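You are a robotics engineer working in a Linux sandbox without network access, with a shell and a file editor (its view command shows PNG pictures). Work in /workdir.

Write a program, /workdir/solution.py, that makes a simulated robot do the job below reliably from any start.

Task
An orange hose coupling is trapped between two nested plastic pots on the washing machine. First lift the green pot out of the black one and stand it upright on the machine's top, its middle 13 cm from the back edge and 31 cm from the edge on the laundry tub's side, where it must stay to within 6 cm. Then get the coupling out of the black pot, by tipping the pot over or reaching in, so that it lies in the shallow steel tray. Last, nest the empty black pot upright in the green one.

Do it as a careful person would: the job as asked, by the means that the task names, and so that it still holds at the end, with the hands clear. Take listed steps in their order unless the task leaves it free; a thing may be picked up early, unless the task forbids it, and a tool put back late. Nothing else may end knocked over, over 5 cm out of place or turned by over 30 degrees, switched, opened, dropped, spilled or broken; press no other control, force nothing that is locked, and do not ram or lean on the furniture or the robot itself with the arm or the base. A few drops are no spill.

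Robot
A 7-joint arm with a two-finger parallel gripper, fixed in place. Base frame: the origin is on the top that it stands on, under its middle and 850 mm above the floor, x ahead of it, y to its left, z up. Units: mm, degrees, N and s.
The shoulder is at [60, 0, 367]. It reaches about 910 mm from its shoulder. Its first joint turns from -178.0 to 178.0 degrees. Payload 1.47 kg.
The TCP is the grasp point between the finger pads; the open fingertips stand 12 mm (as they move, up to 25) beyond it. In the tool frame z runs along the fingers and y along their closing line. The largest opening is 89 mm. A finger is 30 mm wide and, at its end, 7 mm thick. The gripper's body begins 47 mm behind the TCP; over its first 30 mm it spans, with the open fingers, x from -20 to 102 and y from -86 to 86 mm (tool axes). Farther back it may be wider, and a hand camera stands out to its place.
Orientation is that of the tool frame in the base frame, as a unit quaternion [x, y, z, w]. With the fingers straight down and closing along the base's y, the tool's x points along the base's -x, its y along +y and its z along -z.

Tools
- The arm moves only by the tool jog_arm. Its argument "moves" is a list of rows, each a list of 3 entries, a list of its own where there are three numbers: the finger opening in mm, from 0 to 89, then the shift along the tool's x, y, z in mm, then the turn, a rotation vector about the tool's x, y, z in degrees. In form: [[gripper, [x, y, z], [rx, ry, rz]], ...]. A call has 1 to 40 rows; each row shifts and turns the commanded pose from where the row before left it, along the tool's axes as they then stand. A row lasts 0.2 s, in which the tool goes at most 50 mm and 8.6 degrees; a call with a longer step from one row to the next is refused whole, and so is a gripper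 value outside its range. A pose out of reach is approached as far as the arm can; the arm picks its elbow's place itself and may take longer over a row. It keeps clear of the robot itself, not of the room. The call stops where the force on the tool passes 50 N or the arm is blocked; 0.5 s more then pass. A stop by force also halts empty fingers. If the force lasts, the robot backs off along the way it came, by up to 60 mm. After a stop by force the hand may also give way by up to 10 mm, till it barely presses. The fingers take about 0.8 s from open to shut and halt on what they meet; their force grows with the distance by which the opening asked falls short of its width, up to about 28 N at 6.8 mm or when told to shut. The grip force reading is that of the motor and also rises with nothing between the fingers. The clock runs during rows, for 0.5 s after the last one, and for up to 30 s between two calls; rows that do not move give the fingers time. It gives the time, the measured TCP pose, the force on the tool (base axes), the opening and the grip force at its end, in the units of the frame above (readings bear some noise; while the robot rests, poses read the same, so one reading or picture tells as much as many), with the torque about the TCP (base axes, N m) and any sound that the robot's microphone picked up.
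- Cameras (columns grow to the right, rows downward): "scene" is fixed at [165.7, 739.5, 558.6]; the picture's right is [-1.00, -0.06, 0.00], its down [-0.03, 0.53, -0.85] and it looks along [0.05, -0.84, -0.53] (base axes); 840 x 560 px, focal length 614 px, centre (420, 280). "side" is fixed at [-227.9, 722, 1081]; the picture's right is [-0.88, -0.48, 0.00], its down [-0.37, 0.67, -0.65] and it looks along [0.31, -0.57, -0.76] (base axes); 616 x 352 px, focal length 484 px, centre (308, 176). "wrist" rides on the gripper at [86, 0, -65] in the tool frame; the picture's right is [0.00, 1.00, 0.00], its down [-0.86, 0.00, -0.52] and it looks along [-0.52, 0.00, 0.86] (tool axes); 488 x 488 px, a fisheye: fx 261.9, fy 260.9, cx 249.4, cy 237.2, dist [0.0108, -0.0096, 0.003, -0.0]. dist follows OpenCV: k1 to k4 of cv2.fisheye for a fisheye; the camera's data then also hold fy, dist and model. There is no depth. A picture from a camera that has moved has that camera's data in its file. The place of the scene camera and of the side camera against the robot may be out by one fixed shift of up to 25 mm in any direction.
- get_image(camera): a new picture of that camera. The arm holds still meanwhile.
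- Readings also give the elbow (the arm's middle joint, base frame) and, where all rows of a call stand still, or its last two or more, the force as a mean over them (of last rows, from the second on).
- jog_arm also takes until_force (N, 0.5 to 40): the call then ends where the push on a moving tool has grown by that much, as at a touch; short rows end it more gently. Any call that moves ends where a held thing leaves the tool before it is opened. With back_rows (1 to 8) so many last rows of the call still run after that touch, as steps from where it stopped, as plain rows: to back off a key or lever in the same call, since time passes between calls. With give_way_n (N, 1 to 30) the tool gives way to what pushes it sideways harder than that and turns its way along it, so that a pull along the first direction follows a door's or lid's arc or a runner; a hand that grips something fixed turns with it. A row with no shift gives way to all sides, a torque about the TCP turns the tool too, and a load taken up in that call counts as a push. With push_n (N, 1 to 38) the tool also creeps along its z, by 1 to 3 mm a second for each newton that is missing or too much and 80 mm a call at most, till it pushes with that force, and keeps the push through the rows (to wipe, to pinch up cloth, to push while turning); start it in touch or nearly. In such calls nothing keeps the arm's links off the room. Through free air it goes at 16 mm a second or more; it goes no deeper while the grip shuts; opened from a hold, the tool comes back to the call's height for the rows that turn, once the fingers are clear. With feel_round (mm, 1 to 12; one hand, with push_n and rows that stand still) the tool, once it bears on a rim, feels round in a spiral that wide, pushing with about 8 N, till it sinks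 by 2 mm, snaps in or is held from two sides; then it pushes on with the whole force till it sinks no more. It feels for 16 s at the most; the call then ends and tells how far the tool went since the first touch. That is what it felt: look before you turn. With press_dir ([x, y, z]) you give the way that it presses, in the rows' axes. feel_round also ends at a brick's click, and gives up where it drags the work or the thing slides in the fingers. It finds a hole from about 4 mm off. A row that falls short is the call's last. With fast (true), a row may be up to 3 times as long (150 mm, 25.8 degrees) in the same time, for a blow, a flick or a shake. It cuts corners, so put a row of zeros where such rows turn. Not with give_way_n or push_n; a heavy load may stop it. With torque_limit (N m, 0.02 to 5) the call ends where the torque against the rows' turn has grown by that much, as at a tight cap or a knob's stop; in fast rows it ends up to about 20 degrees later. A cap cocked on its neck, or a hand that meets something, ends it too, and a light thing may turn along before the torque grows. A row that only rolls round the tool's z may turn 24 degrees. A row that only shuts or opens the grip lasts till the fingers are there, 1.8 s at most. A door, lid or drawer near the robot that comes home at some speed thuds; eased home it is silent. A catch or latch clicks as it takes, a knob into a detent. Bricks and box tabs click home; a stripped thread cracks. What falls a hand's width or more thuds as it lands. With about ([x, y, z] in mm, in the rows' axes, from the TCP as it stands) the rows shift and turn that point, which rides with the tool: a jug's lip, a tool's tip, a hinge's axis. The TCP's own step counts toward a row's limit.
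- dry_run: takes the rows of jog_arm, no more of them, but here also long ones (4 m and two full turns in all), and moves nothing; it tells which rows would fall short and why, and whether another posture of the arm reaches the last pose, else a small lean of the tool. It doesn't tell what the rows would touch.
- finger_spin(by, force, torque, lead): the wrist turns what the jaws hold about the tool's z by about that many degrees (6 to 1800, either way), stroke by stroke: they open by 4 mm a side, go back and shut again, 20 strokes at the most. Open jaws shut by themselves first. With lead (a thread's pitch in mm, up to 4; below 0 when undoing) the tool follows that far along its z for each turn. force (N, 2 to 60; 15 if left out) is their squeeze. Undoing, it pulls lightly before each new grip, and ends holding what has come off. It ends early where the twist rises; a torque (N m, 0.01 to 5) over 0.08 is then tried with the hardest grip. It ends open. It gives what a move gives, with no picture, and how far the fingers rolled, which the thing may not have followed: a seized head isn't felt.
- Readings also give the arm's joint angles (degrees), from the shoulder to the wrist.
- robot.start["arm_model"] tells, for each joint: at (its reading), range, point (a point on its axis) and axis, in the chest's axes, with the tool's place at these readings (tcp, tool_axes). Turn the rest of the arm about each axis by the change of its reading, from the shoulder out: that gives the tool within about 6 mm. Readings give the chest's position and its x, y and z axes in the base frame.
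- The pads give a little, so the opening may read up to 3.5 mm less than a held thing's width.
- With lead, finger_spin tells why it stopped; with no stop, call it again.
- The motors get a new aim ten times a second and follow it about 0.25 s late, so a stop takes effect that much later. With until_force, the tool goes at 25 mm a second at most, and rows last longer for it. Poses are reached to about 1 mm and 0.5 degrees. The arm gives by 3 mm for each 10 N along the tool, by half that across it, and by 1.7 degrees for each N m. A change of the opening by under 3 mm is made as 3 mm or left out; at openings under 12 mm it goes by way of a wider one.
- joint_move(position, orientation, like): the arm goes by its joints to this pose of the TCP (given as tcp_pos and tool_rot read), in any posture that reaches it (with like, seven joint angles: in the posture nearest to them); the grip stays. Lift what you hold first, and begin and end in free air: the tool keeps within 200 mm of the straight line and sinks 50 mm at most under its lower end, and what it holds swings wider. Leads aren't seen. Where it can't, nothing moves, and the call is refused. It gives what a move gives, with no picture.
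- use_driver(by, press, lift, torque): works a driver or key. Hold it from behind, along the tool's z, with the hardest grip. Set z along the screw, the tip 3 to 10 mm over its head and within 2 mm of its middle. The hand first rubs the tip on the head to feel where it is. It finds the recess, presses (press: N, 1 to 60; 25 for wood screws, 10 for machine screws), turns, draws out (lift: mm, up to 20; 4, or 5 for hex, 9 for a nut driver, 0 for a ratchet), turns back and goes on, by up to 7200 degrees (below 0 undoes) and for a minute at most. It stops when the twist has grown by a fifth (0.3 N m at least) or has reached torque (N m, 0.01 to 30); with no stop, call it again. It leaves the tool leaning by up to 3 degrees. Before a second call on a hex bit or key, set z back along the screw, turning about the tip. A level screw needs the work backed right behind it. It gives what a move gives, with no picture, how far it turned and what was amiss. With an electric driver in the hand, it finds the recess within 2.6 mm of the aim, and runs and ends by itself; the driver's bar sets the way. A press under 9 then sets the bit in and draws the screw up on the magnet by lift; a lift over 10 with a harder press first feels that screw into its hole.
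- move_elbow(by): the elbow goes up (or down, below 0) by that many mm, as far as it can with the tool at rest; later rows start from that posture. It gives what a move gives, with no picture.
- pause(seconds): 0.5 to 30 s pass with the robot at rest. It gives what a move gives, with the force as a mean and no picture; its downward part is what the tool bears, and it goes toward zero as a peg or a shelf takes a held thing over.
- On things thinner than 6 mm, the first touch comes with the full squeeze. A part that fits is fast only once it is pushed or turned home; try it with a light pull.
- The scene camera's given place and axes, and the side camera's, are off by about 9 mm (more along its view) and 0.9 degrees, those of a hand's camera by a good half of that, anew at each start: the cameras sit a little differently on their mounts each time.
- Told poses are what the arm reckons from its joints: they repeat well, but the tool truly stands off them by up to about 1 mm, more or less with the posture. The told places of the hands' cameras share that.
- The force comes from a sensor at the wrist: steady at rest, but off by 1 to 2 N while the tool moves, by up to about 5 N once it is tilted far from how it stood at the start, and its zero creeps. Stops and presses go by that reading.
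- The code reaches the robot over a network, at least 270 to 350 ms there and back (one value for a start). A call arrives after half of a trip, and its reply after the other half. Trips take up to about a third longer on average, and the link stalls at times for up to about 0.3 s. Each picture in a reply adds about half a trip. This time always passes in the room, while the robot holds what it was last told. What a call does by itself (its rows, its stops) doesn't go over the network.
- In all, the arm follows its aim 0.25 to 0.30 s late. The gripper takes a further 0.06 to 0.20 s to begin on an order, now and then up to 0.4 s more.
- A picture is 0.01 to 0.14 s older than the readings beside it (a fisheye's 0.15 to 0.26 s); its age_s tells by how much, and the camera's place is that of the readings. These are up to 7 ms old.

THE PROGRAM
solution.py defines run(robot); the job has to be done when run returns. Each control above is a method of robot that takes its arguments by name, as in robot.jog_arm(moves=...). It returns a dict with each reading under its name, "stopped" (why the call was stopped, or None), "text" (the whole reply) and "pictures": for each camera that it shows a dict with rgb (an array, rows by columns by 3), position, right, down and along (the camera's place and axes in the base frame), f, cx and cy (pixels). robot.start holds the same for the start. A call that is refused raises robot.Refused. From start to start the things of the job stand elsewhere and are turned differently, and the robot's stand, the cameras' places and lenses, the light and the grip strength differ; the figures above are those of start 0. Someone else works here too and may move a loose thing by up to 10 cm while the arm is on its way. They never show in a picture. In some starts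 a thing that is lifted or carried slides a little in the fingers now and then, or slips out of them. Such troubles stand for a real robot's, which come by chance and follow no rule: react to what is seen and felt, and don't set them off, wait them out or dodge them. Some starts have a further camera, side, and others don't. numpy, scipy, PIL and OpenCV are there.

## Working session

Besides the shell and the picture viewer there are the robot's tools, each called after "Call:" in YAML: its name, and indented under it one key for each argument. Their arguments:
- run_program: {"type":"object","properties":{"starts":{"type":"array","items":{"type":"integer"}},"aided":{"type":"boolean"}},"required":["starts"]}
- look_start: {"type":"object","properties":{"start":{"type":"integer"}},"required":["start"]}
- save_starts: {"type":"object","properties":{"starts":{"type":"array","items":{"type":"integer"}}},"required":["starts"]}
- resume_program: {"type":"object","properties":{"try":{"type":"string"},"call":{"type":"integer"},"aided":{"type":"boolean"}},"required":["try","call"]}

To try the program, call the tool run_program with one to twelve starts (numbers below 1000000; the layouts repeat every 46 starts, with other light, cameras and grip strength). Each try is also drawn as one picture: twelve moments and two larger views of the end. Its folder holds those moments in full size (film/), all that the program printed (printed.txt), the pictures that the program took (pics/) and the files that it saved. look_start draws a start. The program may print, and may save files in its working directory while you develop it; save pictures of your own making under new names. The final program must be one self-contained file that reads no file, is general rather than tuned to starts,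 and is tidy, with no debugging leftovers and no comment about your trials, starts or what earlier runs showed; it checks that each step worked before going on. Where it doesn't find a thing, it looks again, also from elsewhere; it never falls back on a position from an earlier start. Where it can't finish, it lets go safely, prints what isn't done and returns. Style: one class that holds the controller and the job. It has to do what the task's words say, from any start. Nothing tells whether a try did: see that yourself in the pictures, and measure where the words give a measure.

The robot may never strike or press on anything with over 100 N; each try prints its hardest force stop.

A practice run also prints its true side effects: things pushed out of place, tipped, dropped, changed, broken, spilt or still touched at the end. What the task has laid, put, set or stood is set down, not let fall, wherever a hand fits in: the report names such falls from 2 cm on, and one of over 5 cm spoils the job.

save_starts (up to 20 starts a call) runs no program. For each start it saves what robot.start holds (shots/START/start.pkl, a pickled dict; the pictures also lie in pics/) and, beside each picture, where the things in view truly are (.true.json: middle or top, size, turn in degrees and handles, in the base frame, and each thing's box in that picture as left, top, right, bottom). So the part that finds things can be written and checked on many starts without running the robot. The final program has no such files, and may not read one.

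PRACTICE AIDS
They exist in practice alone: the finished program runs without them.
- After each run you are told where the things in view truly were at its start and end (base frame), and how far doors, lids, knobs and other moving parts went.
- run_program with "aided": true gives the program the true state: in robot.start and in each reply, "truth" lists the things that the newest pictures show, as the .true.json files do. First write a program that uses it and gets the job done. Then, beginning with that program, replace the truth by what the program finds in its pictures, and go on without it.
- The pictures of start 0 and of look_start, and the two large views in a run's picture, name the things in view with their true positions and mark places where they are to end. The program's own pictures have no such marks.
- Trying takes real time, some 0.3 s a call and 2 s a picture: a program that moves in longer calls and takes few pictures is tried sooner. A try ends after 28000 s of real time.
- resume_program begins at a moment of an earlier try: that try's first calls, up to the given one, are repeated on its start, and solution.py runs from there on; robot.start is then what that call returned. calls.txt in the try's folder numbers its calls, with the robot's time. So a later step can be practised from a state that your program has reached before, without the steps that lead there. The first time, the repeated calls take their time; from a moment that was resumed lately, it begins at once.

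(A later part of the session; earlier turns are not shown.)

View /tmp/m0.png

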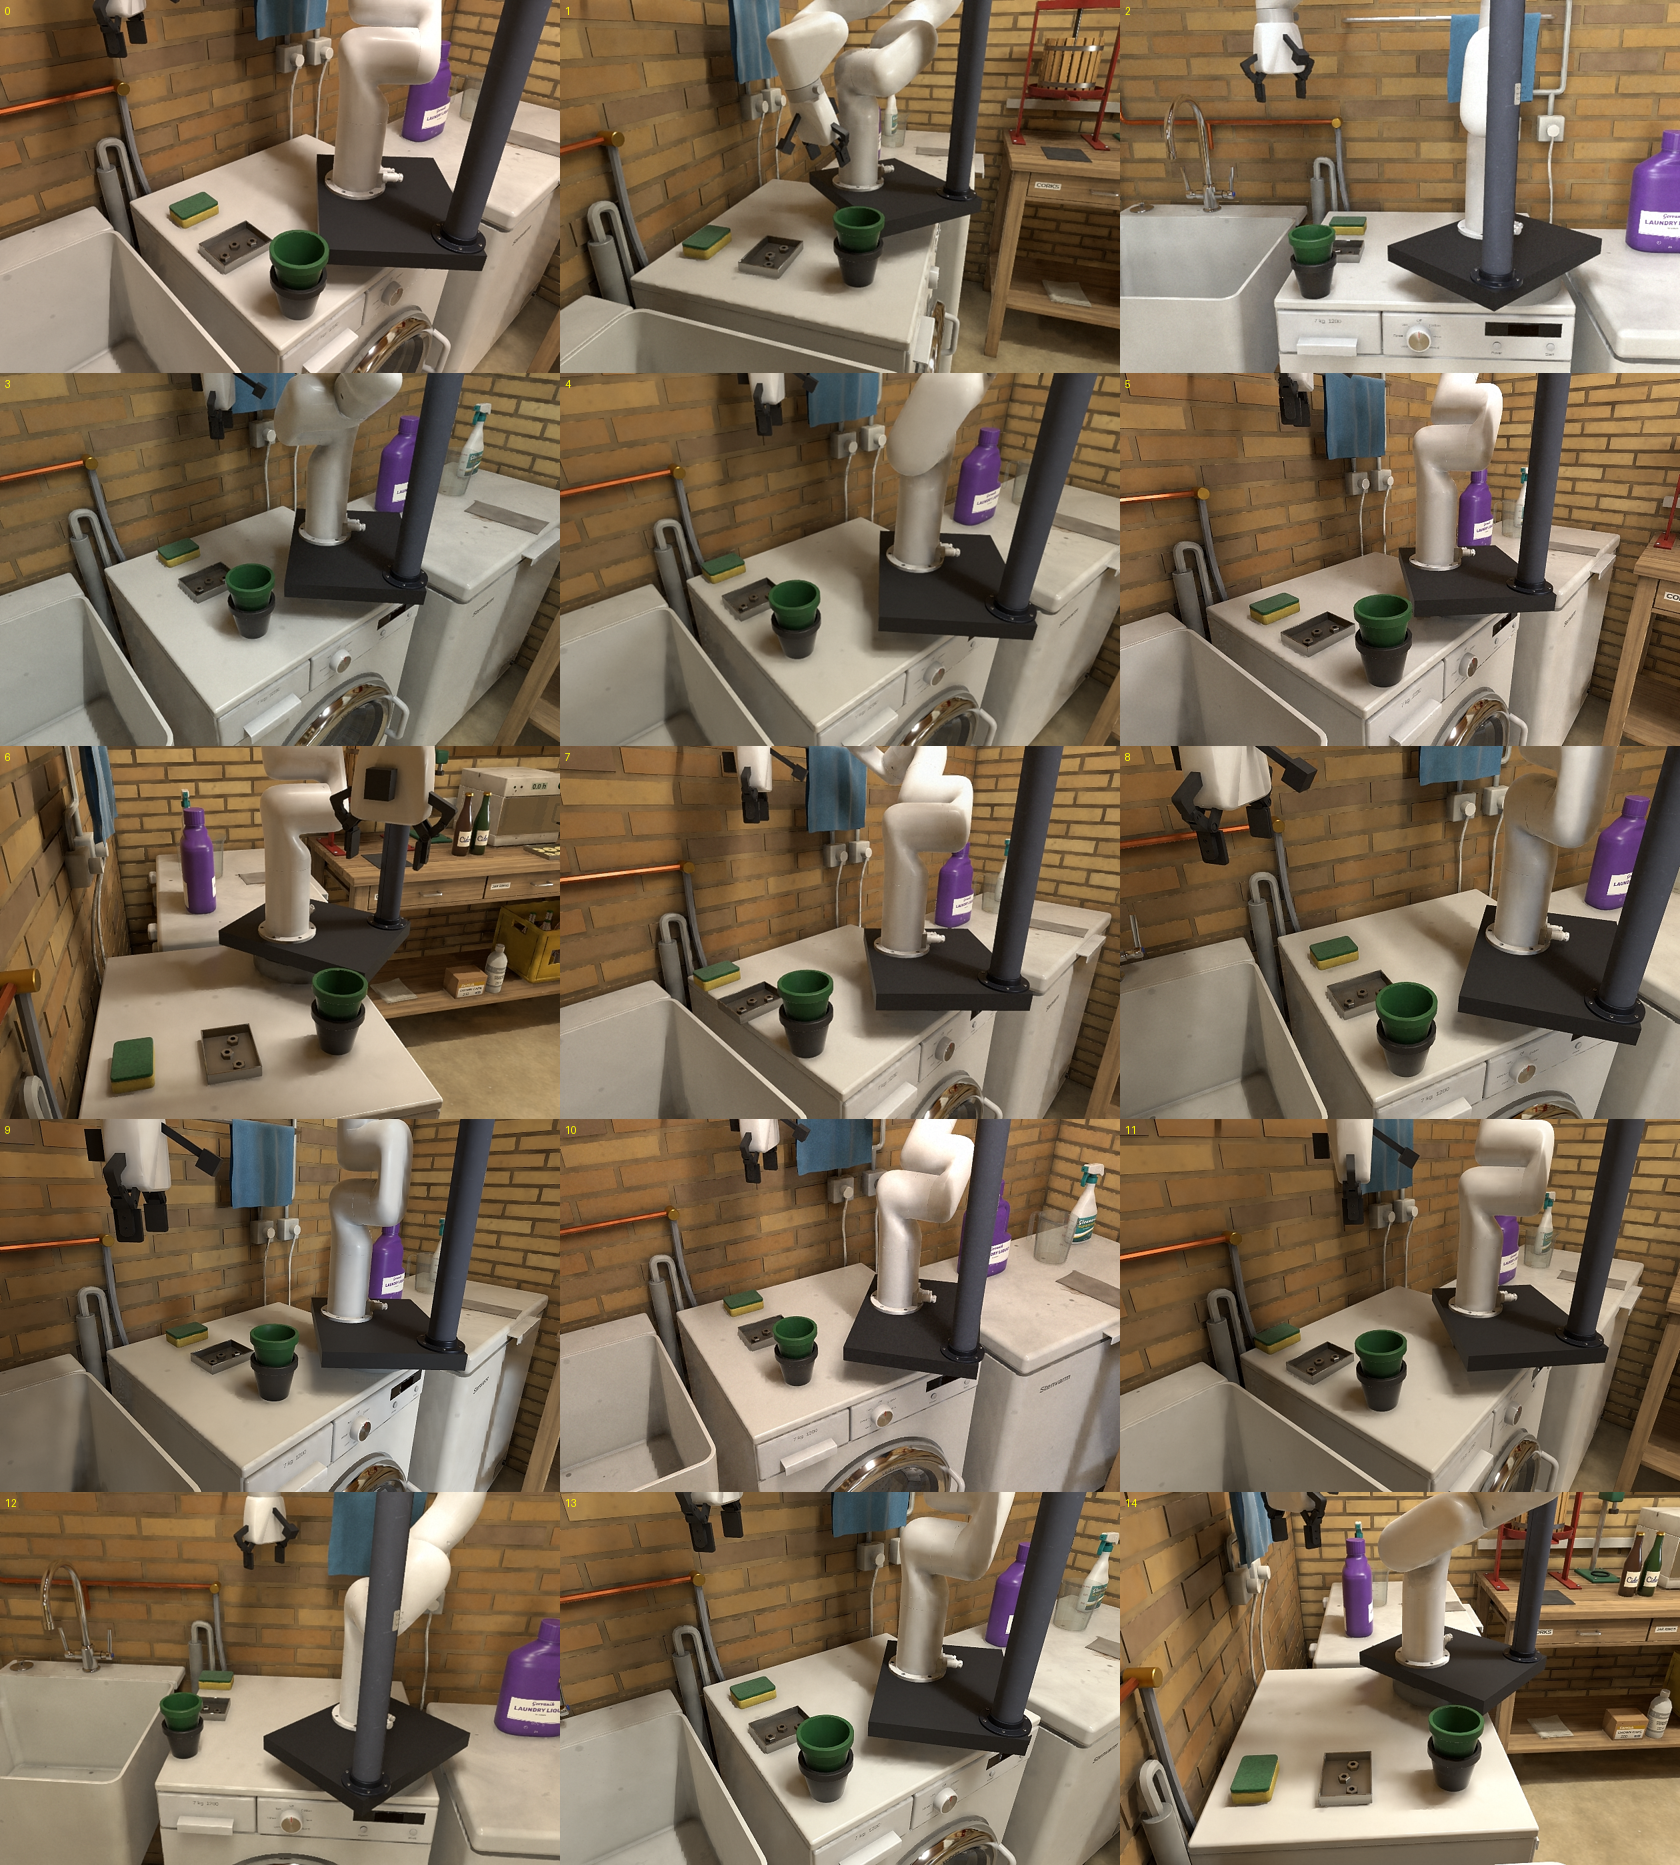

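View /tmp/m1.png

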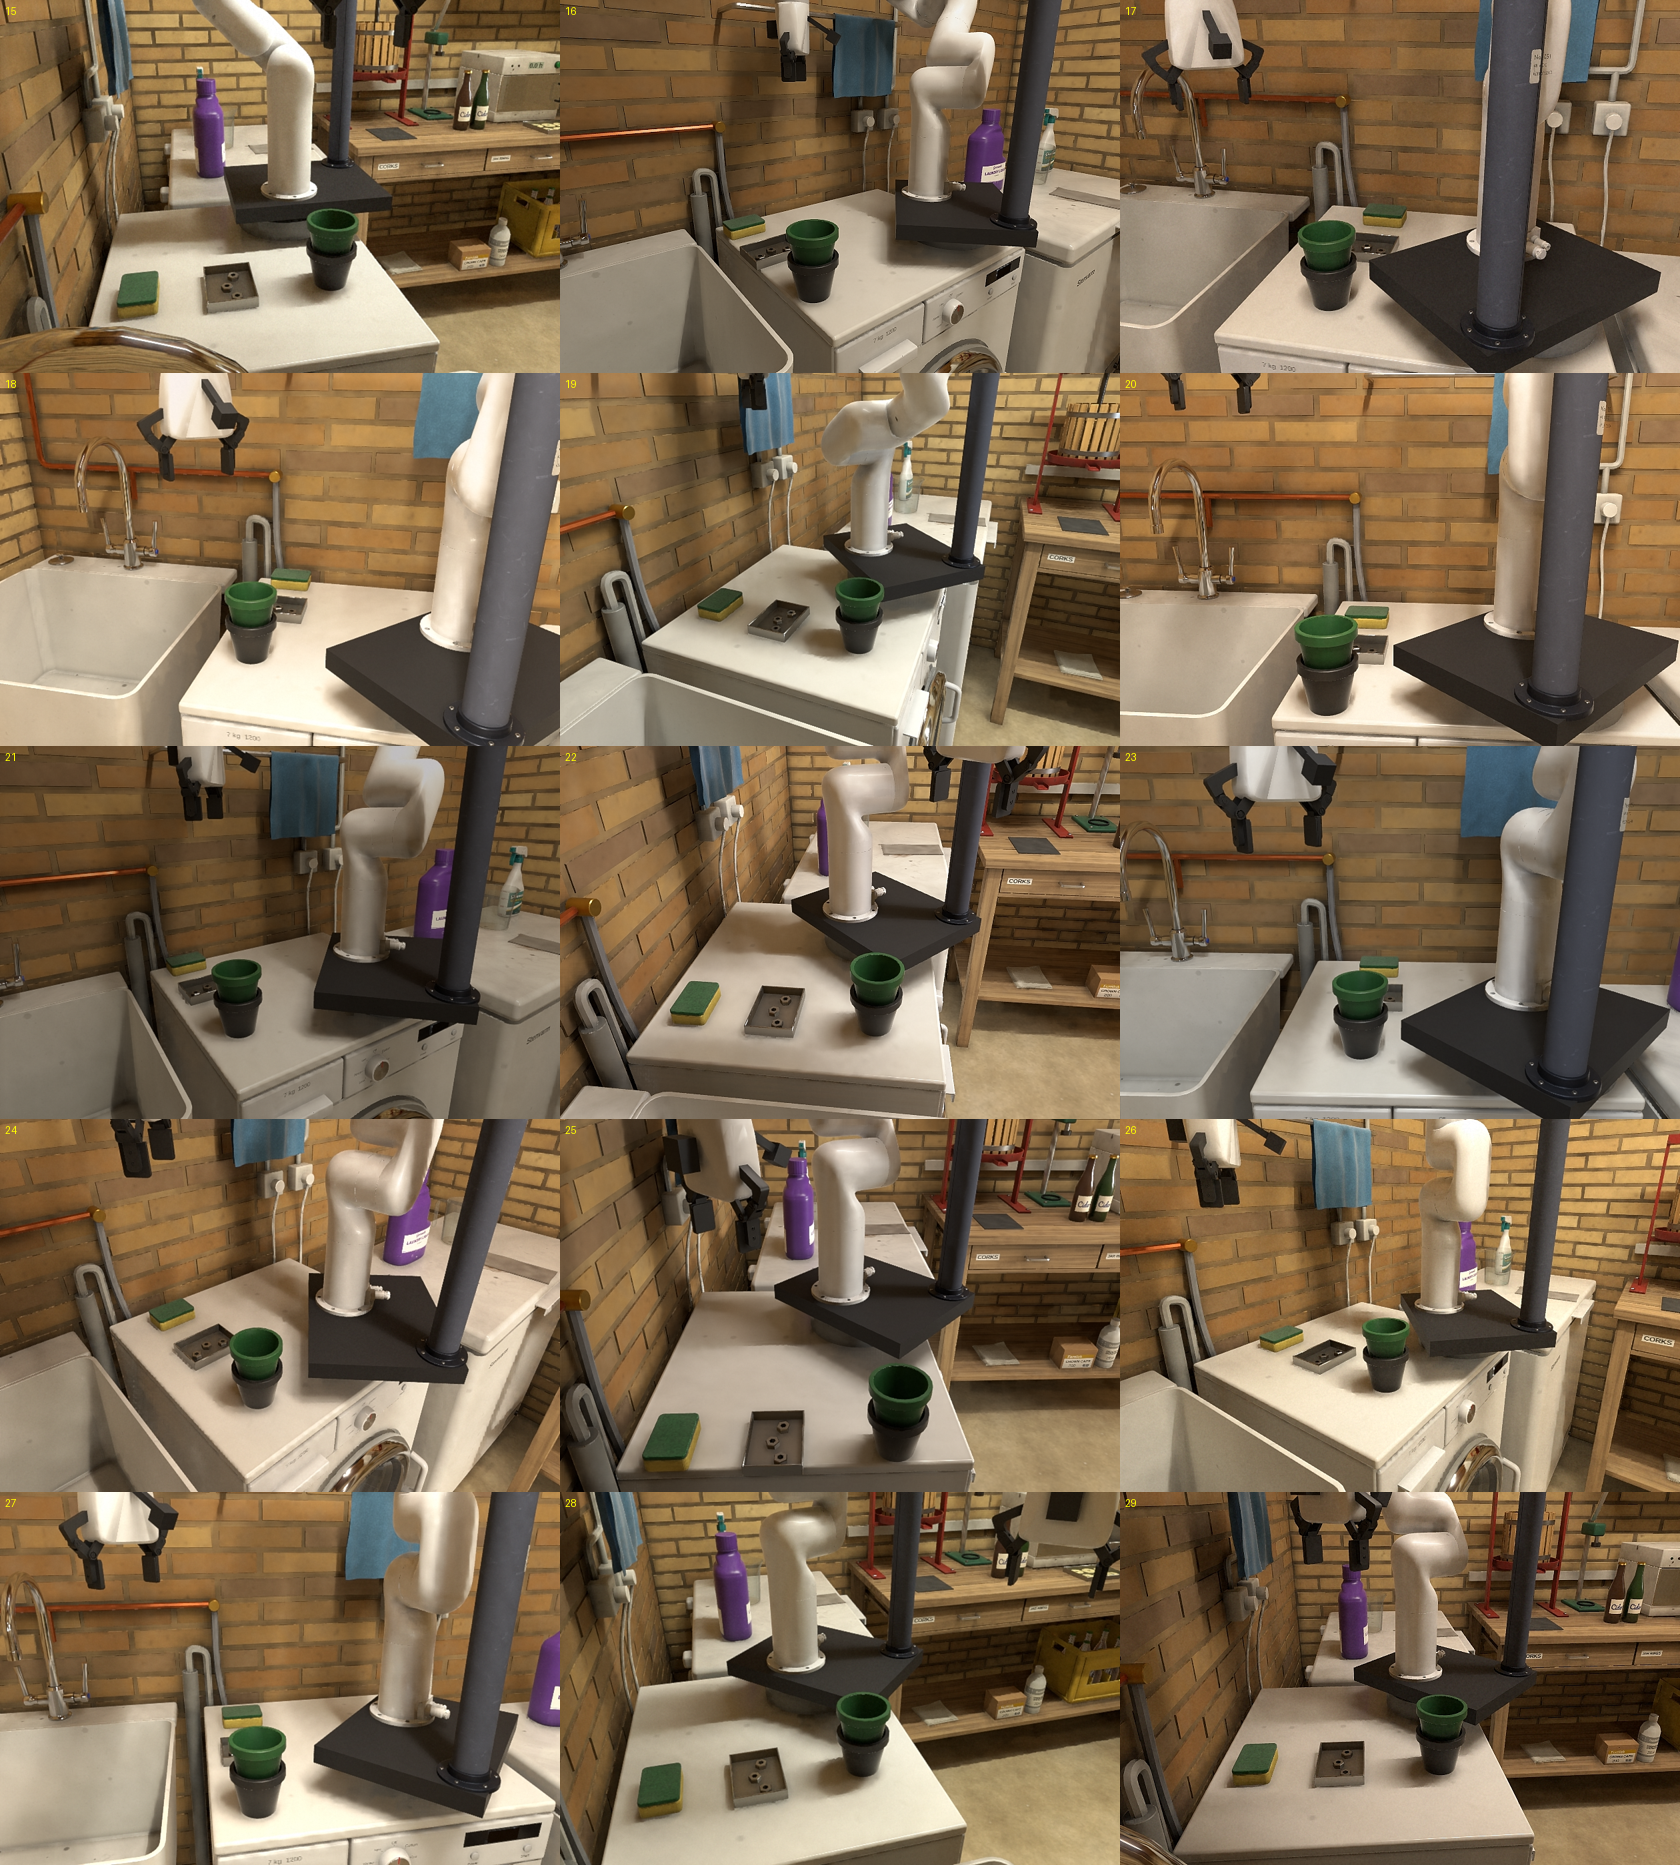

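```bash
mkdir -p /workdir/dev; cd /workdir; cat > dev/base.py <<'E'
import numpy as np, pickle, json
from scipy.spatial.transform import Rotation as Rot

def down(yaw, tilt=0.0):
    """tool x (camera side) points along base heading yaw"""
    a=np.radians(yaw)
    x=np.array([np.cos(a),np.sin(a),0]); z=np.array([0,0,-1.]); y=np.cross(z,x)
    return np.c_[x,y,z]@Rot.from_euler('y',tilt,degrees=True).as_matrix()

class Base:
    def __init__(s,robot):
        s.r=robot; s.last=robot.start; s.grip=min(89,robot.start['grip_width']); s.log=[]
    @property
    def pos(s): return np.array(s.last['tcp_pos'],float)
    @property
    def R(s): return Rot.from_quat(s.last['tool_rot']).as_matrix()
    def rows(s,p,R,step=40,turn=8,grip=None):
        p0,R0=s.pos,s.R
        rv=Rot.from_matrix(R0.T@R).as_rotvec()
        n=int(max(1,np.ceil(np.linalg.norm(p-p0)/step),np.ceil(np.degrees(np.linalg.norm(rv))/turn)))
        out=[]
        for i in range(n):
            Ri=R0@Rot.from_rotvec(rv*i/n).as_matrix()
            out.append([float(s.grip),(Ri.T@(p-p0)/n).tolist(),np.degrees(rv/n).tolist()])
        return out
    def go(s,p,R=None,step=40,turn=8,grip=None,**k):
        if grip is not None: s.grip=grip
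        p=np.array(p,float); R=s.R if R is None else R
        rows=s.rows(p,R,step,turn)
        while rows:
            s.last=s.r.jog_arm(moves=rows[:40],**k); rows=rows[40:]
            if s.last['stopped']: break
        s.say('go',np.round(p,1))
    def say(s,*a):
        l=s.last
        print(*a,'|',l['time'],l['tcp_pos'],'F',l['ft_force'],'T',l['wrist_torque'],'w',l['grip_width'],l['gripper_force'],'j',l['joint angles'],'el',l['elbow'],l['stopped'],list(l.get('pictures',{})))
    def setgrip(s,w):
        s.grip=w
        s.last=s.r.jog_arm(moves=[[w,[0,0,0],[0,0,0]]]*3); s.say('grip',w)
    def pic(s,cam='wrist'):
        r=s.r.get_image(camera=cam)
        s.log.append((cam,r['pictures'][cam],{k:v for k,v in s.last.items() if k!='pictures'},r.get('truth')))
        return r
    def save(s): pickle.dump(s.log,open('log.pkl','wb'))
E
cat dev/base.py > solution.py; cat >> solution.py <<'E'

def run(robot):
    b=Base(robot)
    T=robot.start['truth']; T=T['things'] if isinstance(T,dict) else T
    pots=sorted([t for t in T if t['name']=='plastic pot'],key=lambda t:t['centre'][2])
    c=np.array(pots[1]['centre'][:2]); 
    top=[t for t in T if t['name']=='washing machine top'][0]
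    a=np.radians(top['yaw']); ex=np.array([np.cos(a),np.sin(a)]); ey=np.array([-ex[1],ex[0]])
    goal=np.array(top['top'][:2])+10*ex+136*ey
    b.go([*(c+[60,0]),330],down(180)); print(b.last['text'])
    r=b.pic(); print(r['text'])
    b.go([*(c+[60,0]),230],down(180)); b.pic()
    b.go([*(c+[0,0]),200],down(225)); b.pic()
    R=down(225); y=R[:2,1]
    p=c+y*40.5
    b.go([*p,180],R,grip=40); b.pic(); b.pic('scene')
    b.go([*p,135],R,step=15); b.pic(); b.pic('scene')
    b.setgrip(0); b.pic(); b.pic('scene')
    b.go([*p,160],R,step=5)
    b.go([*p,240],R,step=15); r=b.pic(); b.pic('scene'); print(r['truth'])
    R=down(180); y=R[:2,1]
    b.go([*(goal+y*40.5),200],R); r=b.pic(); print(r['truth'])
    b.go([*(goal+y*40.5),100],R)
    b.go([*(goal+y*40.5),70],R,step=3,until_force=4);  b.pic('scene')
    b.setgrip(40)
    b.go([*(goal+y*40.5),230],R); r=b.pic(); print(r['truth'])
    b.go([*(c+[86,0]),200],down(180),grip=89); r=b.pic(); print(r['truth'])
    b.go([*(c+[76,0]),120],down(180)); r=b.pic(); print(r['truth'])
    b.go([*(c+[40,0]),140],down(180)); r=b.pic(); print(r['truth'])
    b.go([*(c+[40,0]),240],down(180)); b.pic('scene')
    b.save()
E
```

```text
(no output)
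```

Call:
run_program:
  starts: [4]
  aided: true

```text
start 4: the program ran to its end; ended at 44 s after 35 calls; force stops 0; side effects: none; picture: runs/003_start4/film.png
truly, at the start (base frame, mm): plastic pot middle [292.0, 203.0, 93.0], turned -135.0 degrees; washing machine top top [216.0, -32.0, 0.0], turned -135.0 degrees; parts tray middle [419.0, 62.0, 11.0], turned -135.0 degrees; plastic pot middle [292.0, 203.0, 41.0], turned -135.0 degrees; hand towel middle [244.0, -307.0, 447.0], its own corners [[322.0, -221.0, 334.0], [159.0, -371.0, 339.0], [173.0, -387.0, 332.0], [330.0, -235.0, 338.0]], 6% lying open; sponge middle [532.0, -52.0, 16.0]; hex nut middle [389.0, 45.0, 8.0], turned -95.0 degrees; hex nut middle [424.0, 59.0, 8.0], turned -115.0 degrees; hex nut middle [437.0, 93.0, 8.0], turned -135.0 degrees
truly, at the end (base frame, mm): plastic pot middle [292.0, 203.0, 93.0], turned -135.0 degrees; washing machine top top [216.0, -32.0, 0.0], turned -135.0 degrees; parts tray middle [419.0, 62.0, 11.0], turned -135.0 degrees; plastic pot middle [292.0, 203.0, 41.0], turned -135.0 degrees; hex nut middle [437.0, 93.0, 8.0], turned -135.0 degrees; hex nut middle [389.0, 45.0, 8.0], turned -95.0 degrees; hex nut middle [424.0, 59.0, 8.0], turned -115.0 degrees; washing machine soap drawer middle [207.0, 239.0, -80.0], slid to 0.0 (shut 0.0, open 200.0); sponge middle [532.0, -52.0, 16.0]; washing machine program dial middle [15.0, 176.0, -73.0], turned to 0.0 degrees (shut 0.0, open 315.0)
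truly, parts that move: washing machine soap drawer slides from 0 (shut) to 200 (open) mm: 0 at the start, 0 to 0 on the way, 0 at the end; washing machine program dial turns from 0 (shut) to 315 (open) degrees: 0 at the start, 0 to 0 on the way, 0 at the end; tap spout turns from 0 (shut) to 60 (open) degrees: 0 at the start, 0 to 0 on the way, 0 at the end; cold tap turns from 0 (shut) to 85 (open) degrees: 0 at the start, 0 to 0 on the way, 0 at the end
'name': 'washing machine program dial', 'centre': [15.0, 176.0, -73.0], 'handles': [[13.0, 178.0, -73.0]], 'moves': 'turns', 'axis': [0.71, -0.71, 0.0], 'pivot': [22.0, 169.0, -73.0], 'now': 0.0, 'shut_open': [0.0, 315.0]}, {'name': 'cold tap', 'centre': [805.0, 208.0, 81.0], 'handles': [[799.0, 202.0, 125.0]], 'moves': 'turns', 'axis': [-0.71, -0.71, 0.0], 'pivot': [821.0, 224.0, 60.0], 'now': 0.0, 'shut_open': [0.0, 85.0]}]
go [332. 203. 140.] | 41.5 [372.2, 201.9, 146.9] F [0.2, -0.3, 0.1] T [0.05, 0.04, 0.01] w 88.8 0.1 j [-60.7, -103.9, 81.9, 141.5, 92.4, 105.9, 159.2] el [-35.0, 274.8, 304.1] None []
[{'name': 'plastic pot', 'centre': [292.0, 203.0, 93.0], 'size': [87.0, 87.0, 81.0], 'yaw': -135.0, 'tilt': 0, 'foot_top_z': [52.0, 133.0]}, {'name': 'washing machine top', 'top': [216.0, -32.0, 0.0], 'size': [580.0, 530.0], 'yaw': -135.0}, {'name': 'parts tray', 'centre': [419.0, 62.0, 11.0], 'size': [120.0, 90.0, 22.0], 'yaw': -135.0, 'tilt': 0, 'foot_top_z': [0.0, 22.0]}, {'name': 'plastic pot', 'centre': [292.0, 203.0, 41.0], 'size': [87.0, 87.0, 81.0], 'yaw': -135.0, 'tilt': 0, 'foot_top_z': [0.0, 81.0]}, {'name': 'hex nut', 'centre': [437.0, 93.0, 8.0], 'size': [23.0, 20.0, 10.0], 'yaw': -135.0, 'tilt': 0, 'foot_top_z': [3.0, 13.0]}, {'name': 'hex nut', 'centre': [424.0, 59.0, 8.0], 'size': [23.0, 20.0, 10.0],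 'yaw': -115.0, 'tilt': 0, 'foot_top_z': [3.0, 13.0]}, {'name': 'hex nut', 'centre': [389.0, 45.0, 8.0], 'size': [23.0, 20.0, 10.0], 'yaw': -95.0, 'tilt': 0, 'foot_top_z': [3.0, 13.0]}, {'name': 'washing machine soap drawer', 'centre': [207.0, 239.0, -80.0], 'handles': [[136.0, 317.0, -99.0]], 'moves': 'slides', 'axis': [-0.71, 0.71, 0.0], 'now': 0.0, 'shut_open': [0.0, 200.0]}, {'name': 'sponge', 'centre': [532.0, -52.0, 16.0], 'corners': [[522.0, -104.0, 3.0], [585.0, -41.0, 3.0], [543.0, 1.0, 3.0], [480.0, -62.0, 29.0]], 'top_z': 32.0}, {'name': 'washing machine program dial', 'centre': [15.0, 176.0, -73.0], 'handles': [[13.0, 178.0, -73.0]], 'moves': 'turns', 'axis': [0.71, -0.71, 0.0], 'pivot': [22.0, 169.0, -73.0], 'now': 0.0, 'shut_open': [0.0, 315.0]}, {'name': 'cold tap', 'centre': [805.0, 208.0, 81.0], 'handles': [[799.0, 202.0, 125.0]], 'moves': 'turns', 'axis': [-0.71, -0.71, 0.0], 'pivot': [821.0, 224.0, 60.0], 'now': 0.0, 'shut_open': [0.0, 85.0]}]
go [332. 203. 240.] | 43.5 [331.5, 203.3, 239.8] F [0.1, -0.2, 0.3] T [0.02, 0.03, 0.01] w 88.8 0.0 j [-60.5, -105.7, 63.7, 142.7, 78.5, 118.0, 157.7] el [-40.9, 273.8, 310.1] None []
```

```bash
cd /workdir/runs/003_start4; ls . pics film; grep -v "^\[{" printed.txt | cut -c1-260; cat calls.txt | head -40 | cut -c1-200
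```

```text
.:
calls.txt
film
film.png
log.pkl
pics
printed.txt
solution.py

film:
00_0s.png
01_7s.png
02_13s.png
03_15s.png
04_17s.png
05_21s.png
06_26s.png
07_30s.png
08_38s.png
09_43s.png
10_44s.png
11_44s.png

pics:
000_scene.json
000_scene.png
000_side.json
000_side.png
000_wrist.json
000_wrist.png
002_wrist.json
002_wrist.png
005_wrist.json
005_wrist.png
007_wrist.json
007_wrist.png
009_wrist.json
009_wrist.png
010_scene.json
010_scene.png
012_wrist.json
012_wrist.png
013_scene.json
013_scene.png
015_wrist.json
015_wrist.png
016_scene.json
016_scene.png
019_wrist.json
019_wrist.png
020_scene.json
020_scene.png
022_wrist.json
022_wrist.png
026_scene.json
026_scene.png
029_wrist.json
029_wrist.png
032_wrist.json
032_wrist.png
034_wrist.json
034_wrist.png
036_wrist.json
036_wrist.png
039_scene.json
039_scene.png
go [352. 203. 330.] | 4.5 [352.3, 202.0, 329.9] F [0.0, 0.0, -0.1] T [-0.01, 0.0, 0.0] w 88.8 0.1 j [-66.8, -89.5, 54.9, 130.8, 64.9, 115.5, 156.4] el [-15.9, 286.0, 400.0] None []
time: 4.5
tcp_pos: [352.3, 202.0, 329.9]
tool_rot: [-0.001, 1.0, 0.0, 0.0]
ft_force: [0.0, 0.0, -0.1]
wrist_torque: [-0.01, 0.0, 0.0]
grip_width: 88.8
gripper_force: 0.1
joint angles: [-66.8, -89.5, 54.9, 130.8, 64.9, 115.5, 156.4]
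elbow: [-15.9, 286.0, 400.0]
joints allow a turn about the tool's z of: [20.0, -50.0]
chest position: [-0.1, 0.0, 367.0]
chest axes: [[1.0, 0.0, 0.0], [0.0, 1.0, 0.0], [0.0, 0.0, 1.0]]
taken
go [352. 203. 230.] | 7.2 [351.5, 203.9, 230.5] F [0.1, 0.1, -0.1] T [-0.02, 0.02, 0.0] w 88.8 0.2 j [-60.7, -98.4, 68.1, 140.6, 78.2, 110.2, 158.1] el [-40.9, 279.0, 344.0] None []
go [292. 203. 200.] | 9.7 [314.8, 203.4, 211.9] F [-0.2, 0.0, -0.1] T [-0.02, -0.02, 0.0] w 88.8 0.1 j [-57.9, -115.8, 65.8, 146.9, 85.0, 124.3, 131.9] el [-45.1, 257.0, 258.9] None []
go [263.4 231.6 180. ] | 11.8 [314.8, 203.6, 212.1] F [0.1, 0.2, 0.0] T [-0.03, 0.01, 0.0] w 39.6 0.1 j [-57.9, -115.7, 65.8, 146.9, 85.0, 124.3, 132.0] el [-45.1, 257.0, 258.9] None []
go [263.4 231.6 135. ] | 13.8 [314.8, 203.5, 210.7] F [0.0, -0.1, 0.2] T [0.01, 0.01, 0.01] w 39.6 0.0 j [-57.8, -115.8, 66.0, 147.0, 85.2, 124.2, 131.6] el [-45.1, 257.0, 258.9] None []
grip 0 | 16.6 [314.8, 203.5, 210.7] F [-0.1, 0.0, 0.0] T [0.0, -0.01, 0.0] w 0.0 22.7 j [-57.8, -115.8, 66.0, 147.0, 85.2, 124.2, 131.6] el [-45.1, 257.0, 258.9] None []
go [263.4 231.6 160. ] | 18.7 [314.8, 203.5, 210.7] F [0.0, -0.1, 0.2] T [0.0, 0.0, 0.01] w 0.0 22.7 j [-57.8, -115.8, 66.0, 147.0, 85.2, 124.2, 131.6] el [-45.1, 257.0, 258.9] None []
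go [263.4 231.6 240. ] | 19.7 [313.4, 204.3, 211.8] F [0.1, -0.1, 0.0] T [0.01, 0.01, 0.01] w 0.0 22.5 j [-57.6, -115.7, 65.8, 146.9, 85.0, 124.3, 131.7] el [-46.1, 256.1, 259.2] None []
go [305.1 -94.7 200. ] | 23.2 [305.6, -95.4, 199.4] F [0.2, -0.1, 0.1] T [0.0, 0.03, 0.0] w 0.0 22.6 j [-96.7, -94.3, 71.0, 159.7, 73.4, 100.8, 102.6] el [143.1, 286.0, 361.9] None []
go [305.1 -94.7 100. ] | 26.4 [306.4, -94.1, 100.1] F [0.1, -0.2, 0.2] T [0.01, 0.02, 0.01] w 0.0 22.8 j [-71.3, -5.6, 56.2, 169.8, 19.2, 14.1, 146.3] el [101.0, 13.0, 660.9] None []
go [305.1 -94.7  70. ] | 29.4 [305.3, -95.7, 69.9] F [0.0, -0.1, 0.0] T [0.01, 0.0, 0.0] w 0.0 22.3 j [-47.2, 7.2, 18.4, 168.5, -25.6, 5.1, 176.4] el [131.0, -52.0, 652.1] None []
grip 40 | 31.8 [305.0, -95.3, 70.0] F [0.1, -0.1, 0.1] T [0.01, 0.03, 0.01] w 40.0 0.0 j [-47.2, 7.1, 18.5, 168.5, -25.7, 5.2, 176.4] el [130.0, -51.9, 652.1] None []
go [305.1 -94.7 230. ] | 33.8 [304.3, -93.9, 229.3] F [0.2, -0.2, 0.0] T [0.04, 0.05, 0.01] w 40.0 0.1 j [-43.2, -38.4, 24.0, 164.9, 18.8, 52.2, 144.4] el [-31.1, 114.0, 625.9] None []
go [378. 203. 200.] | 37.6 [378.4, 202.4, 199.8] F [0.1, -0.3, 0.3] T [0.04, 0.02, 0.0] w 88.8 0.1 j [-61.2, -87.0, 77.1, 138.9, 78.2, 96.2, 159.1] el [-36.2, 280.8, 394.0] None []
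go [368. 203. 120.] | 40.0 [372.2, 201.9, 146.7] F [0.3, -0.3, 0.1] T [0.05, 0.04, 0.0] w 88.8 0.0 j [-60.6, -104.0, 82.0, 141.6, 92.4, 105.9, 159.2] el [-35.0, 275.1, 303.0] None []
go [332. 203. 140.] | 41.5 [372.2, 201.9, 146.9] F [0.2, -0.3, 0.1] T [0.05, 0.04, 0.01] w 88.8 0.1 j [-60.7, -103.9, 81.9, 141.5, 92.4, 105.9, 159.2] el [-35.0, 274.8, 304.1] None []
go [332. 203. 240.] | 43.5 [331.5, 203.3, 239.8] F [0.1, -0.2, 0.3] T [0.02, 0.03, 0.01] w 88.8 0.0 j [-60.5, -105.7, 63.7, 142.7, 78.5, 118.0, 157.7] el [-40.9, 273.8, 310.1] None []
1 4.5 s jog_arm
2 4.9 s get_image
3 7.2 s jog_arm
4 7.5 s get_image
5 9.7 s jog_arm
6 10.0 s get_image
7 11.8 s jog_arm
8 12.1 s get_image
9 12.6 s get_image
10 13.8 s jog_arm
11 14.1 s get_image
12 14.6 s get_image
13 16.6 s jog_arm
14 17.0 s get_image
15 17.4 s get_image
16 18.7 s jog_arm
17 19.7 s jog_arm
18 20.1 s get_image
19 20.5 s get_image
20 23.2 s jog_arm
21 23.5 s get_image
22 26.4 s jog_arm
23 29.4 s jog_arm
24 29.8 s get_image
25 31.8 s jog_arm
26 33.8 s jog_arm
27 34.1 s get_image
28 37.6 s jog_arm
29 38.0 s get_image
30 40.0 s jog_arm
31 40.3 s get_image
32 41.5 s jog_arm
33 41.9 s get_image
34 43.5 s jog_arm
35 43.8 s get_image
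```

View /workdir/runs/003_start4/film.png

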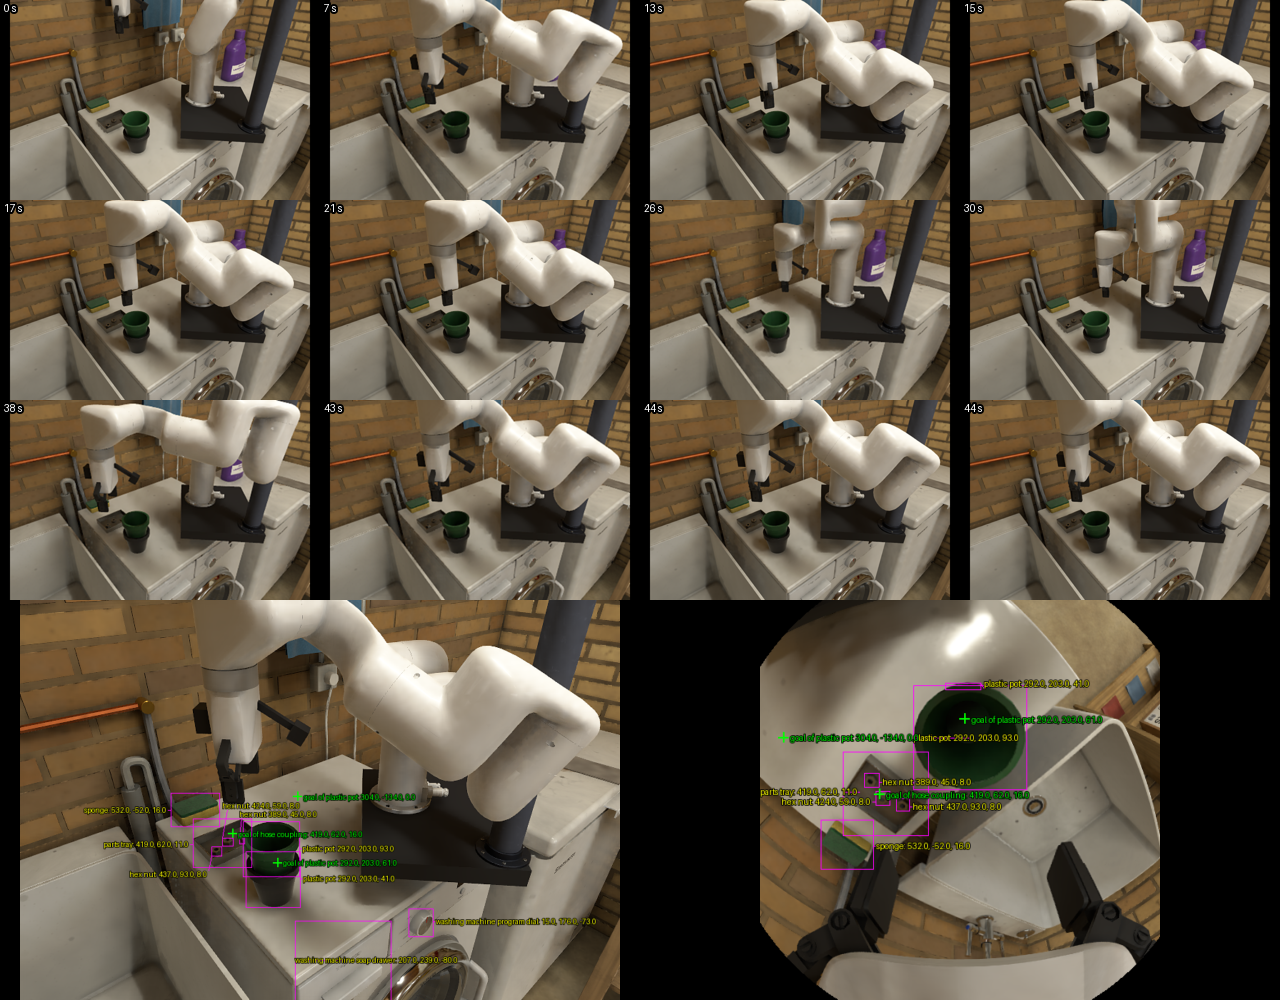

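```bash
cd /workdir; cat >> dev/base.py <<'E'

from scipy.optimize import least_squares
def fk(m,q):
    R=np.eye(3); t=np.zeros(3); pts=[]
    for a0,p,ax,qi in zip(m['at'],m['point'],m['axis'],q):
        p=np.array(p); ax=np.array(ax)/np.linalg.norm(ax)
        pts.append(R@p+t+[0,0,367])
        Ri=Rot.from_rotvec(ax*np.radians(qi-a0)).as_matrix()
        t=t+R@(p-Ri@p); R=R@Ri
    return R@np.array(m['tcp'])+t+[0,0,367], R@np.array(m['tool_axes']).T, pts
def ik(m,p,R):
    phi=np.degrees(np.arctan2(p[1],p[0]-60)); h=np.degrees(np.arctan2(R[1,0],R[0,0]))
    q0=np.array([phi,-15,0,140,0,55,(phi-h+180)%360-180])
    def f(q):
        a,B,_=fk(m,q)
        return np.r_[a-p,300*Rot.from_matrix(B@R.T).as_rotvec(),q[2]*1.0]
    r=least_squares(f,q0)
    return r.x,np.abs(r.fun).max()
def jm(s,p,R):
    q,e=ik(s.r.start['arm_model'],np.array(p,float),R)
    s.last=s.r.joint_move(position=[float(v) for v in p],orientation=Rot.from_matrix(R).as_quat().tolist(),like=q.tolist())
    s.say('jm',np.round(p,1),q.round(0))
Base.jm=jm
E
python3 - <<'E'
import sys; sys.path.insert(0,'dev')
from base import *
m=pickle.load(open('shots/4/start.pkl','rb'))['arm_model']
print(fk(m,[-47.2, 7.2, 18.4, 168.5, -25.6, 5.1, 176.4])[:2])
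for r in (190,210,230,260,300,400,450):
    for z in (20,70,130,200,300,400):
        q,e=ik(m,np.array([60+r,0,z]),down(0)); print(r,z,q.round(0),round(e,2), fk(m,q)[2][3].round(0))
E
```

```text
(array([305.29348439, -95.61702585,  69.96648162]), array([[-9.99995091e-01, -3.02939249e-03,  1.34677582e-03],
       [-3.02799356e-03,  9.99995675e-01,  5.72260984e-04],
       [-1.34892258e-03,  5.68718835e-04, -9.99999579e-01]]))
190 20 [  0.  24.  -0. 178.   0. -21.   0.] 0.0 [226.   0. 614.]
190 70 [  0.  -1.  -0. 183.  -0.  -2.   0.] 0.0 [105.   0. 661.]
190 130 [  0. -34.   0. 185.   0.  29.   0.] 0.0 [-58.   0. 640.]
190 200 [  0. -56.   0. 180.   0.  56.   0.] 0.0 [-153.    0.  575.]
190 300 [  0. -63.  -0. 166.  -0.  77.   0.] 0.0 [-177.    0.  547.]
190 400 [  0. -60.  -0. 148.  -0.  92.   0.] 0.0 [-166.    0.  560.]
210 20 [  0.  23.   0. 175.   0. -17.   0.] 0.0 [222.   0. 617.]
210 70 [  0.   1.  -0. 179.   1.  -0.  -0.] 0.0 [116.   0. 659.]
210 130 [  0. -26.   0. 181.   0.  25.   0.] 0.0 [-23.   0. 653.]
210 200 [  0. -47.   0. 177.   0.  51.   0.] 0.0 [-120.    0.  604.]
210 300 [  0. -57.   0. 164.  -0.  73.   0.] 0.0 [-156.    0.  571.]
210 400 [  0. -55.  -0. 147.  -0.  89.   0.] 0.0 [-150.    0.  578.]
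230 20 [  0.  22.  -0. 171.   0. -14.   0.] 0.0 [220.   0. 618.]
230 70 [  0.   3.   0. 176.  -0.   2.   0.] 0.0 [127.   0. 657.]
230 130 [  0. -21.  -0. 177.   0.  24.   0.] 0.0 [  6.   0. 660.]
230 200 [  0. -40.   0. 173.   0.  47.   0.] 0.0 [-89.   0. 625.]
230 300 [  0. -51.   0. 161.  -0.  70.   0.] 0.0 [-134.    0.  593.]
230 400 [  0. -51.  -0. 145.  -0.  86.   0.] 0.0 [-133.    0.  593.]
260 20 [  0.  23.  -0. 166.   0.  -9.   0.] 0.0 [221.   0. 617.]
260 70 [  0.   6.  -0. 170.  -0.   4.   0.] 0.0 [143.   0. 653.]
260 130 [  0. -14.   0. 171.  -0.  22.   0.] 0.0 [ 42.   0. 664.]
260 200 [  0. -31.   0. 168.  -0.  43.   0.] 0.0 [-46.   0. 645.]
260 300 [  0. -43.   0. 157.  -0.  66.   0.] 0.0 [-100.    0.  618.]
260 400 [  0. -44.   0. 141.  -0.  83.   0.] 0.0 [-106.    0.  614.]
300 20 [  0.  24.   0. 159.   0.  -3.  -0.] 0.0 [227.   0. 613.]
300 70 [  0.  10.  -0. 163.  -0.   7.   0.] 0.0 [163.   0. 646.]
300 130 [  0.  -6.  -0. 164.  -0.  22.   0.] 0.0 [ 82.   0. 664.]
300 200 [  0. -21.  -0. 161.  -0.  40.   0.] 0.0 [  4.   0. 659.]
300 300 [  0. -33.  -0. 151.  -0.  62.   0.] 0.0 [-54.   0. 642.]
300 400 [  0. -35.  -0. 136.  -0.  79.   0.] 0.0 [-67.   0. 636.]
400 20 [  0.  30.  -0. 141.  -0.   9.   0.] 0.0 [254.   0. 593.]
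400 70 [  0.  21.  -0. 143.  -0.  17.   0.] 0.0 [212.   0. 623.]
400 130 [  0.   9.  -0. 144.  -0.  27.   0.] 0.0 [160.   0. 647.]
400 200 [  0.  -1.   0. 142.  -0.  40.   0.] 0.0 [106.   0. 661.]
400 300 [  0. -11.   0. 134.  -0.  58.   0.] 0.0 [ 53.   0. 665.]
400 400 [  0. -15.   0. 121.  -0.  75.   0.] 0.0 [ 33.   0. 663.]
450 20 [  0.  35.   0. 130.  -0.  15.   0.] 0.0 [270.   0. 578.]
450 70 [  0.  26.   0. 132.  -0.  22.   0.] 0.0 [236.   0. 607.]
450 130 [  0.  17.  -0. 133.  -0.  30.   0.] 0.0 [194.   0. 633.]
450 200 [  0.   7.  -0. 131.  -0.  42.   0.] 0.0 [148.   0. 651.]
450 300 [  0.  -2.  -0. 124.  -0.  58.   0.] 0.0 [102.   0. 662.]
450 400 [  0.  -6.   0. 111.  -0.  74.   0.] 0.0 [ 83.   0. 664.]
```

```bash
cd /workdir; cat > dev/mont.py <<'E'
import sys
from PIL import Image, ImageDraw
def mont(files,out,cols=3,w=None,crop=None):
    ims=[Image.open(f).convert('RGB') for f in files]
    if crop: ims=[i.crop(crop) for i in ims]
    if w: ims=[i.resize((w,int(i.height*w/i.width)),Image.LANCZOS) for i in ims]
    W=max(i.width for i in ims);H=max(i.height for i in ims)
    M=Image.new('RGB',(W*cols,H*((len(ims)+cols-1)//cols)))
    for k,(i,f) in enumerate(zip(ims,files)):
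        ImageDraw.Draw(i).text((3,3),'/'.join(f.split('/')[-3:]),fill=(255,255,0)); M.paste(i,((k%cols)*W,(k//cols)*H))
    M.save(out)
if __name__=='__main__':
    mont(sys.argv[4:],sys.argv[1],int(sys.argv[2]),int(sys.argv[3]) or None)
E
python3 - <<'E'
from PIL import Image
a=Image.open('shots/20/pics/000_scene.png').crop((240,290,390,480)).resize((750,950),Image.BICUBIC)
b=Image.open('runs/003_start4/pics/036_wrist.png').crop((150,20,400,336)).resize((750,950),Image.BICUBIC)
M=Image.new('RGB',(1500,950));M.paste(a,(0,0));M.paste(b,(750,0));M.save('/tmp/a.png')
E
```

```text
(no output)
```

View /tmp/a.png

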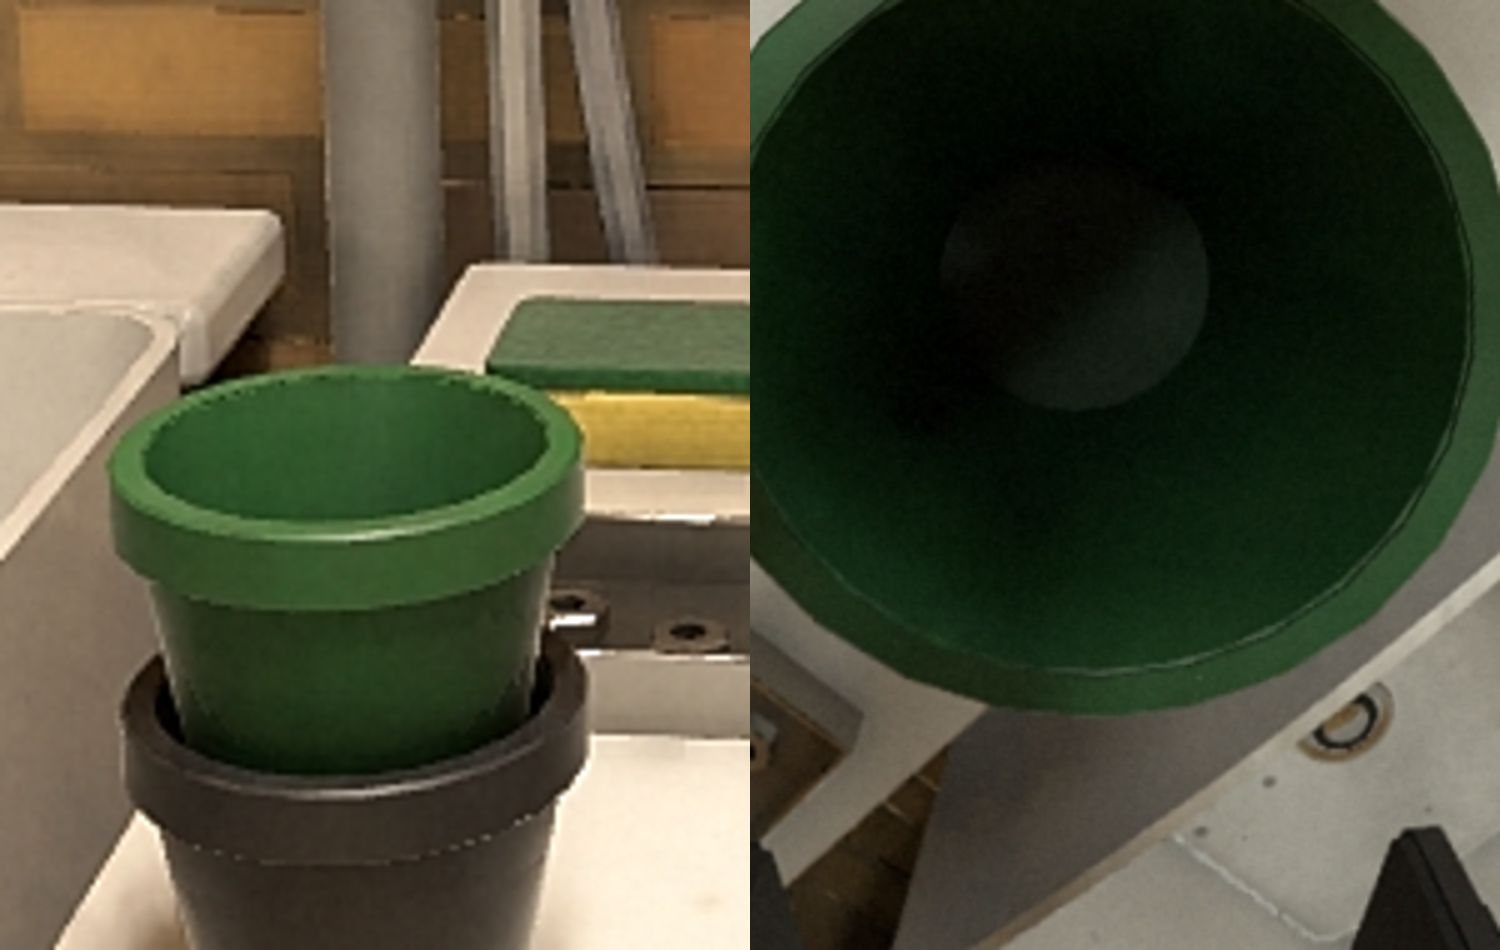

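```bash
cd /workdir; cat dev/base.py > solution.py; cat >> solution.py <<'E'

def tr(r):
    for t in r['truth']:
        if t['name'] in('plastic pot','hose coupling'): print('     ',t)
def run(robot):
    b=Base(robot)
    T=robot.start['truth']
    pots=sorted([t for t in T if t['name']=='plastic pot'],key=lambda t:t['centre'][2])
    c=np.array(pots[1]['centre'][:2]); 
    top=[t for t in T if t['name']=='washing machine top'][0]
    a=np.radians(top['yaw']); ex=np.array([np.cos(a),np.sin(a)]); ey=np.array([-ex[1],ex[0]])
    goal=np.array(top['top'][:2])+10*ex+136*ey
    b.jm([350,50,400],down(10)); b.pic()
    R=down(40); x=R[:2,0]; y=R[:2,1]
    b.go([*(c),300],R); b.pic()
    b.go([*(c),200],R); b.pic()
    p=c+y*40.5
    b.go([*p,180],R,grip=40); b.pic()
    b.go([*p,141],R,step=15); b.pic(); b.pic('scene')
    b.setgrip(0); tr(b.pic()); b.pic('scene')
    b.go([*p,160],R,step=5)
    b.go([*p,240],R,step=15); r=b.pic(); b.pic('scene'); tr(r)
    R=down(-20); y=R[:2,1]
    b.go([*(goal+y*40.5),200],R); r=b.pic(); tr(r)
    b.go([*(goal+y*40.5),105],R)
    b.go([*(goal+y*40.5),70],R,step=3,until_force=3);  tr(b.pic('scene'))
    b.setgrip(40)
    b.go([*(goal+y*40.5),230],R); r=b.pic(); tr(r)
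    R=down(40); x=R[:2,0]; y=R[:2,1]
    b.go([*(c-86*x*0.6),230],R,grip=89); r=b.pic(); tr(r)
    b.go([*(c-76*x),120],R); r=b.pic(); tr(r)
    b.go([*(c-40*x),140],R); r=b.pic(); tr(r)
    b.go([*(c),140],R); r=b.pic(); tr(r)
    b.go([*(c),240],R); b.pic('scene')
    b.save()
E
```

```text
(no output)
```

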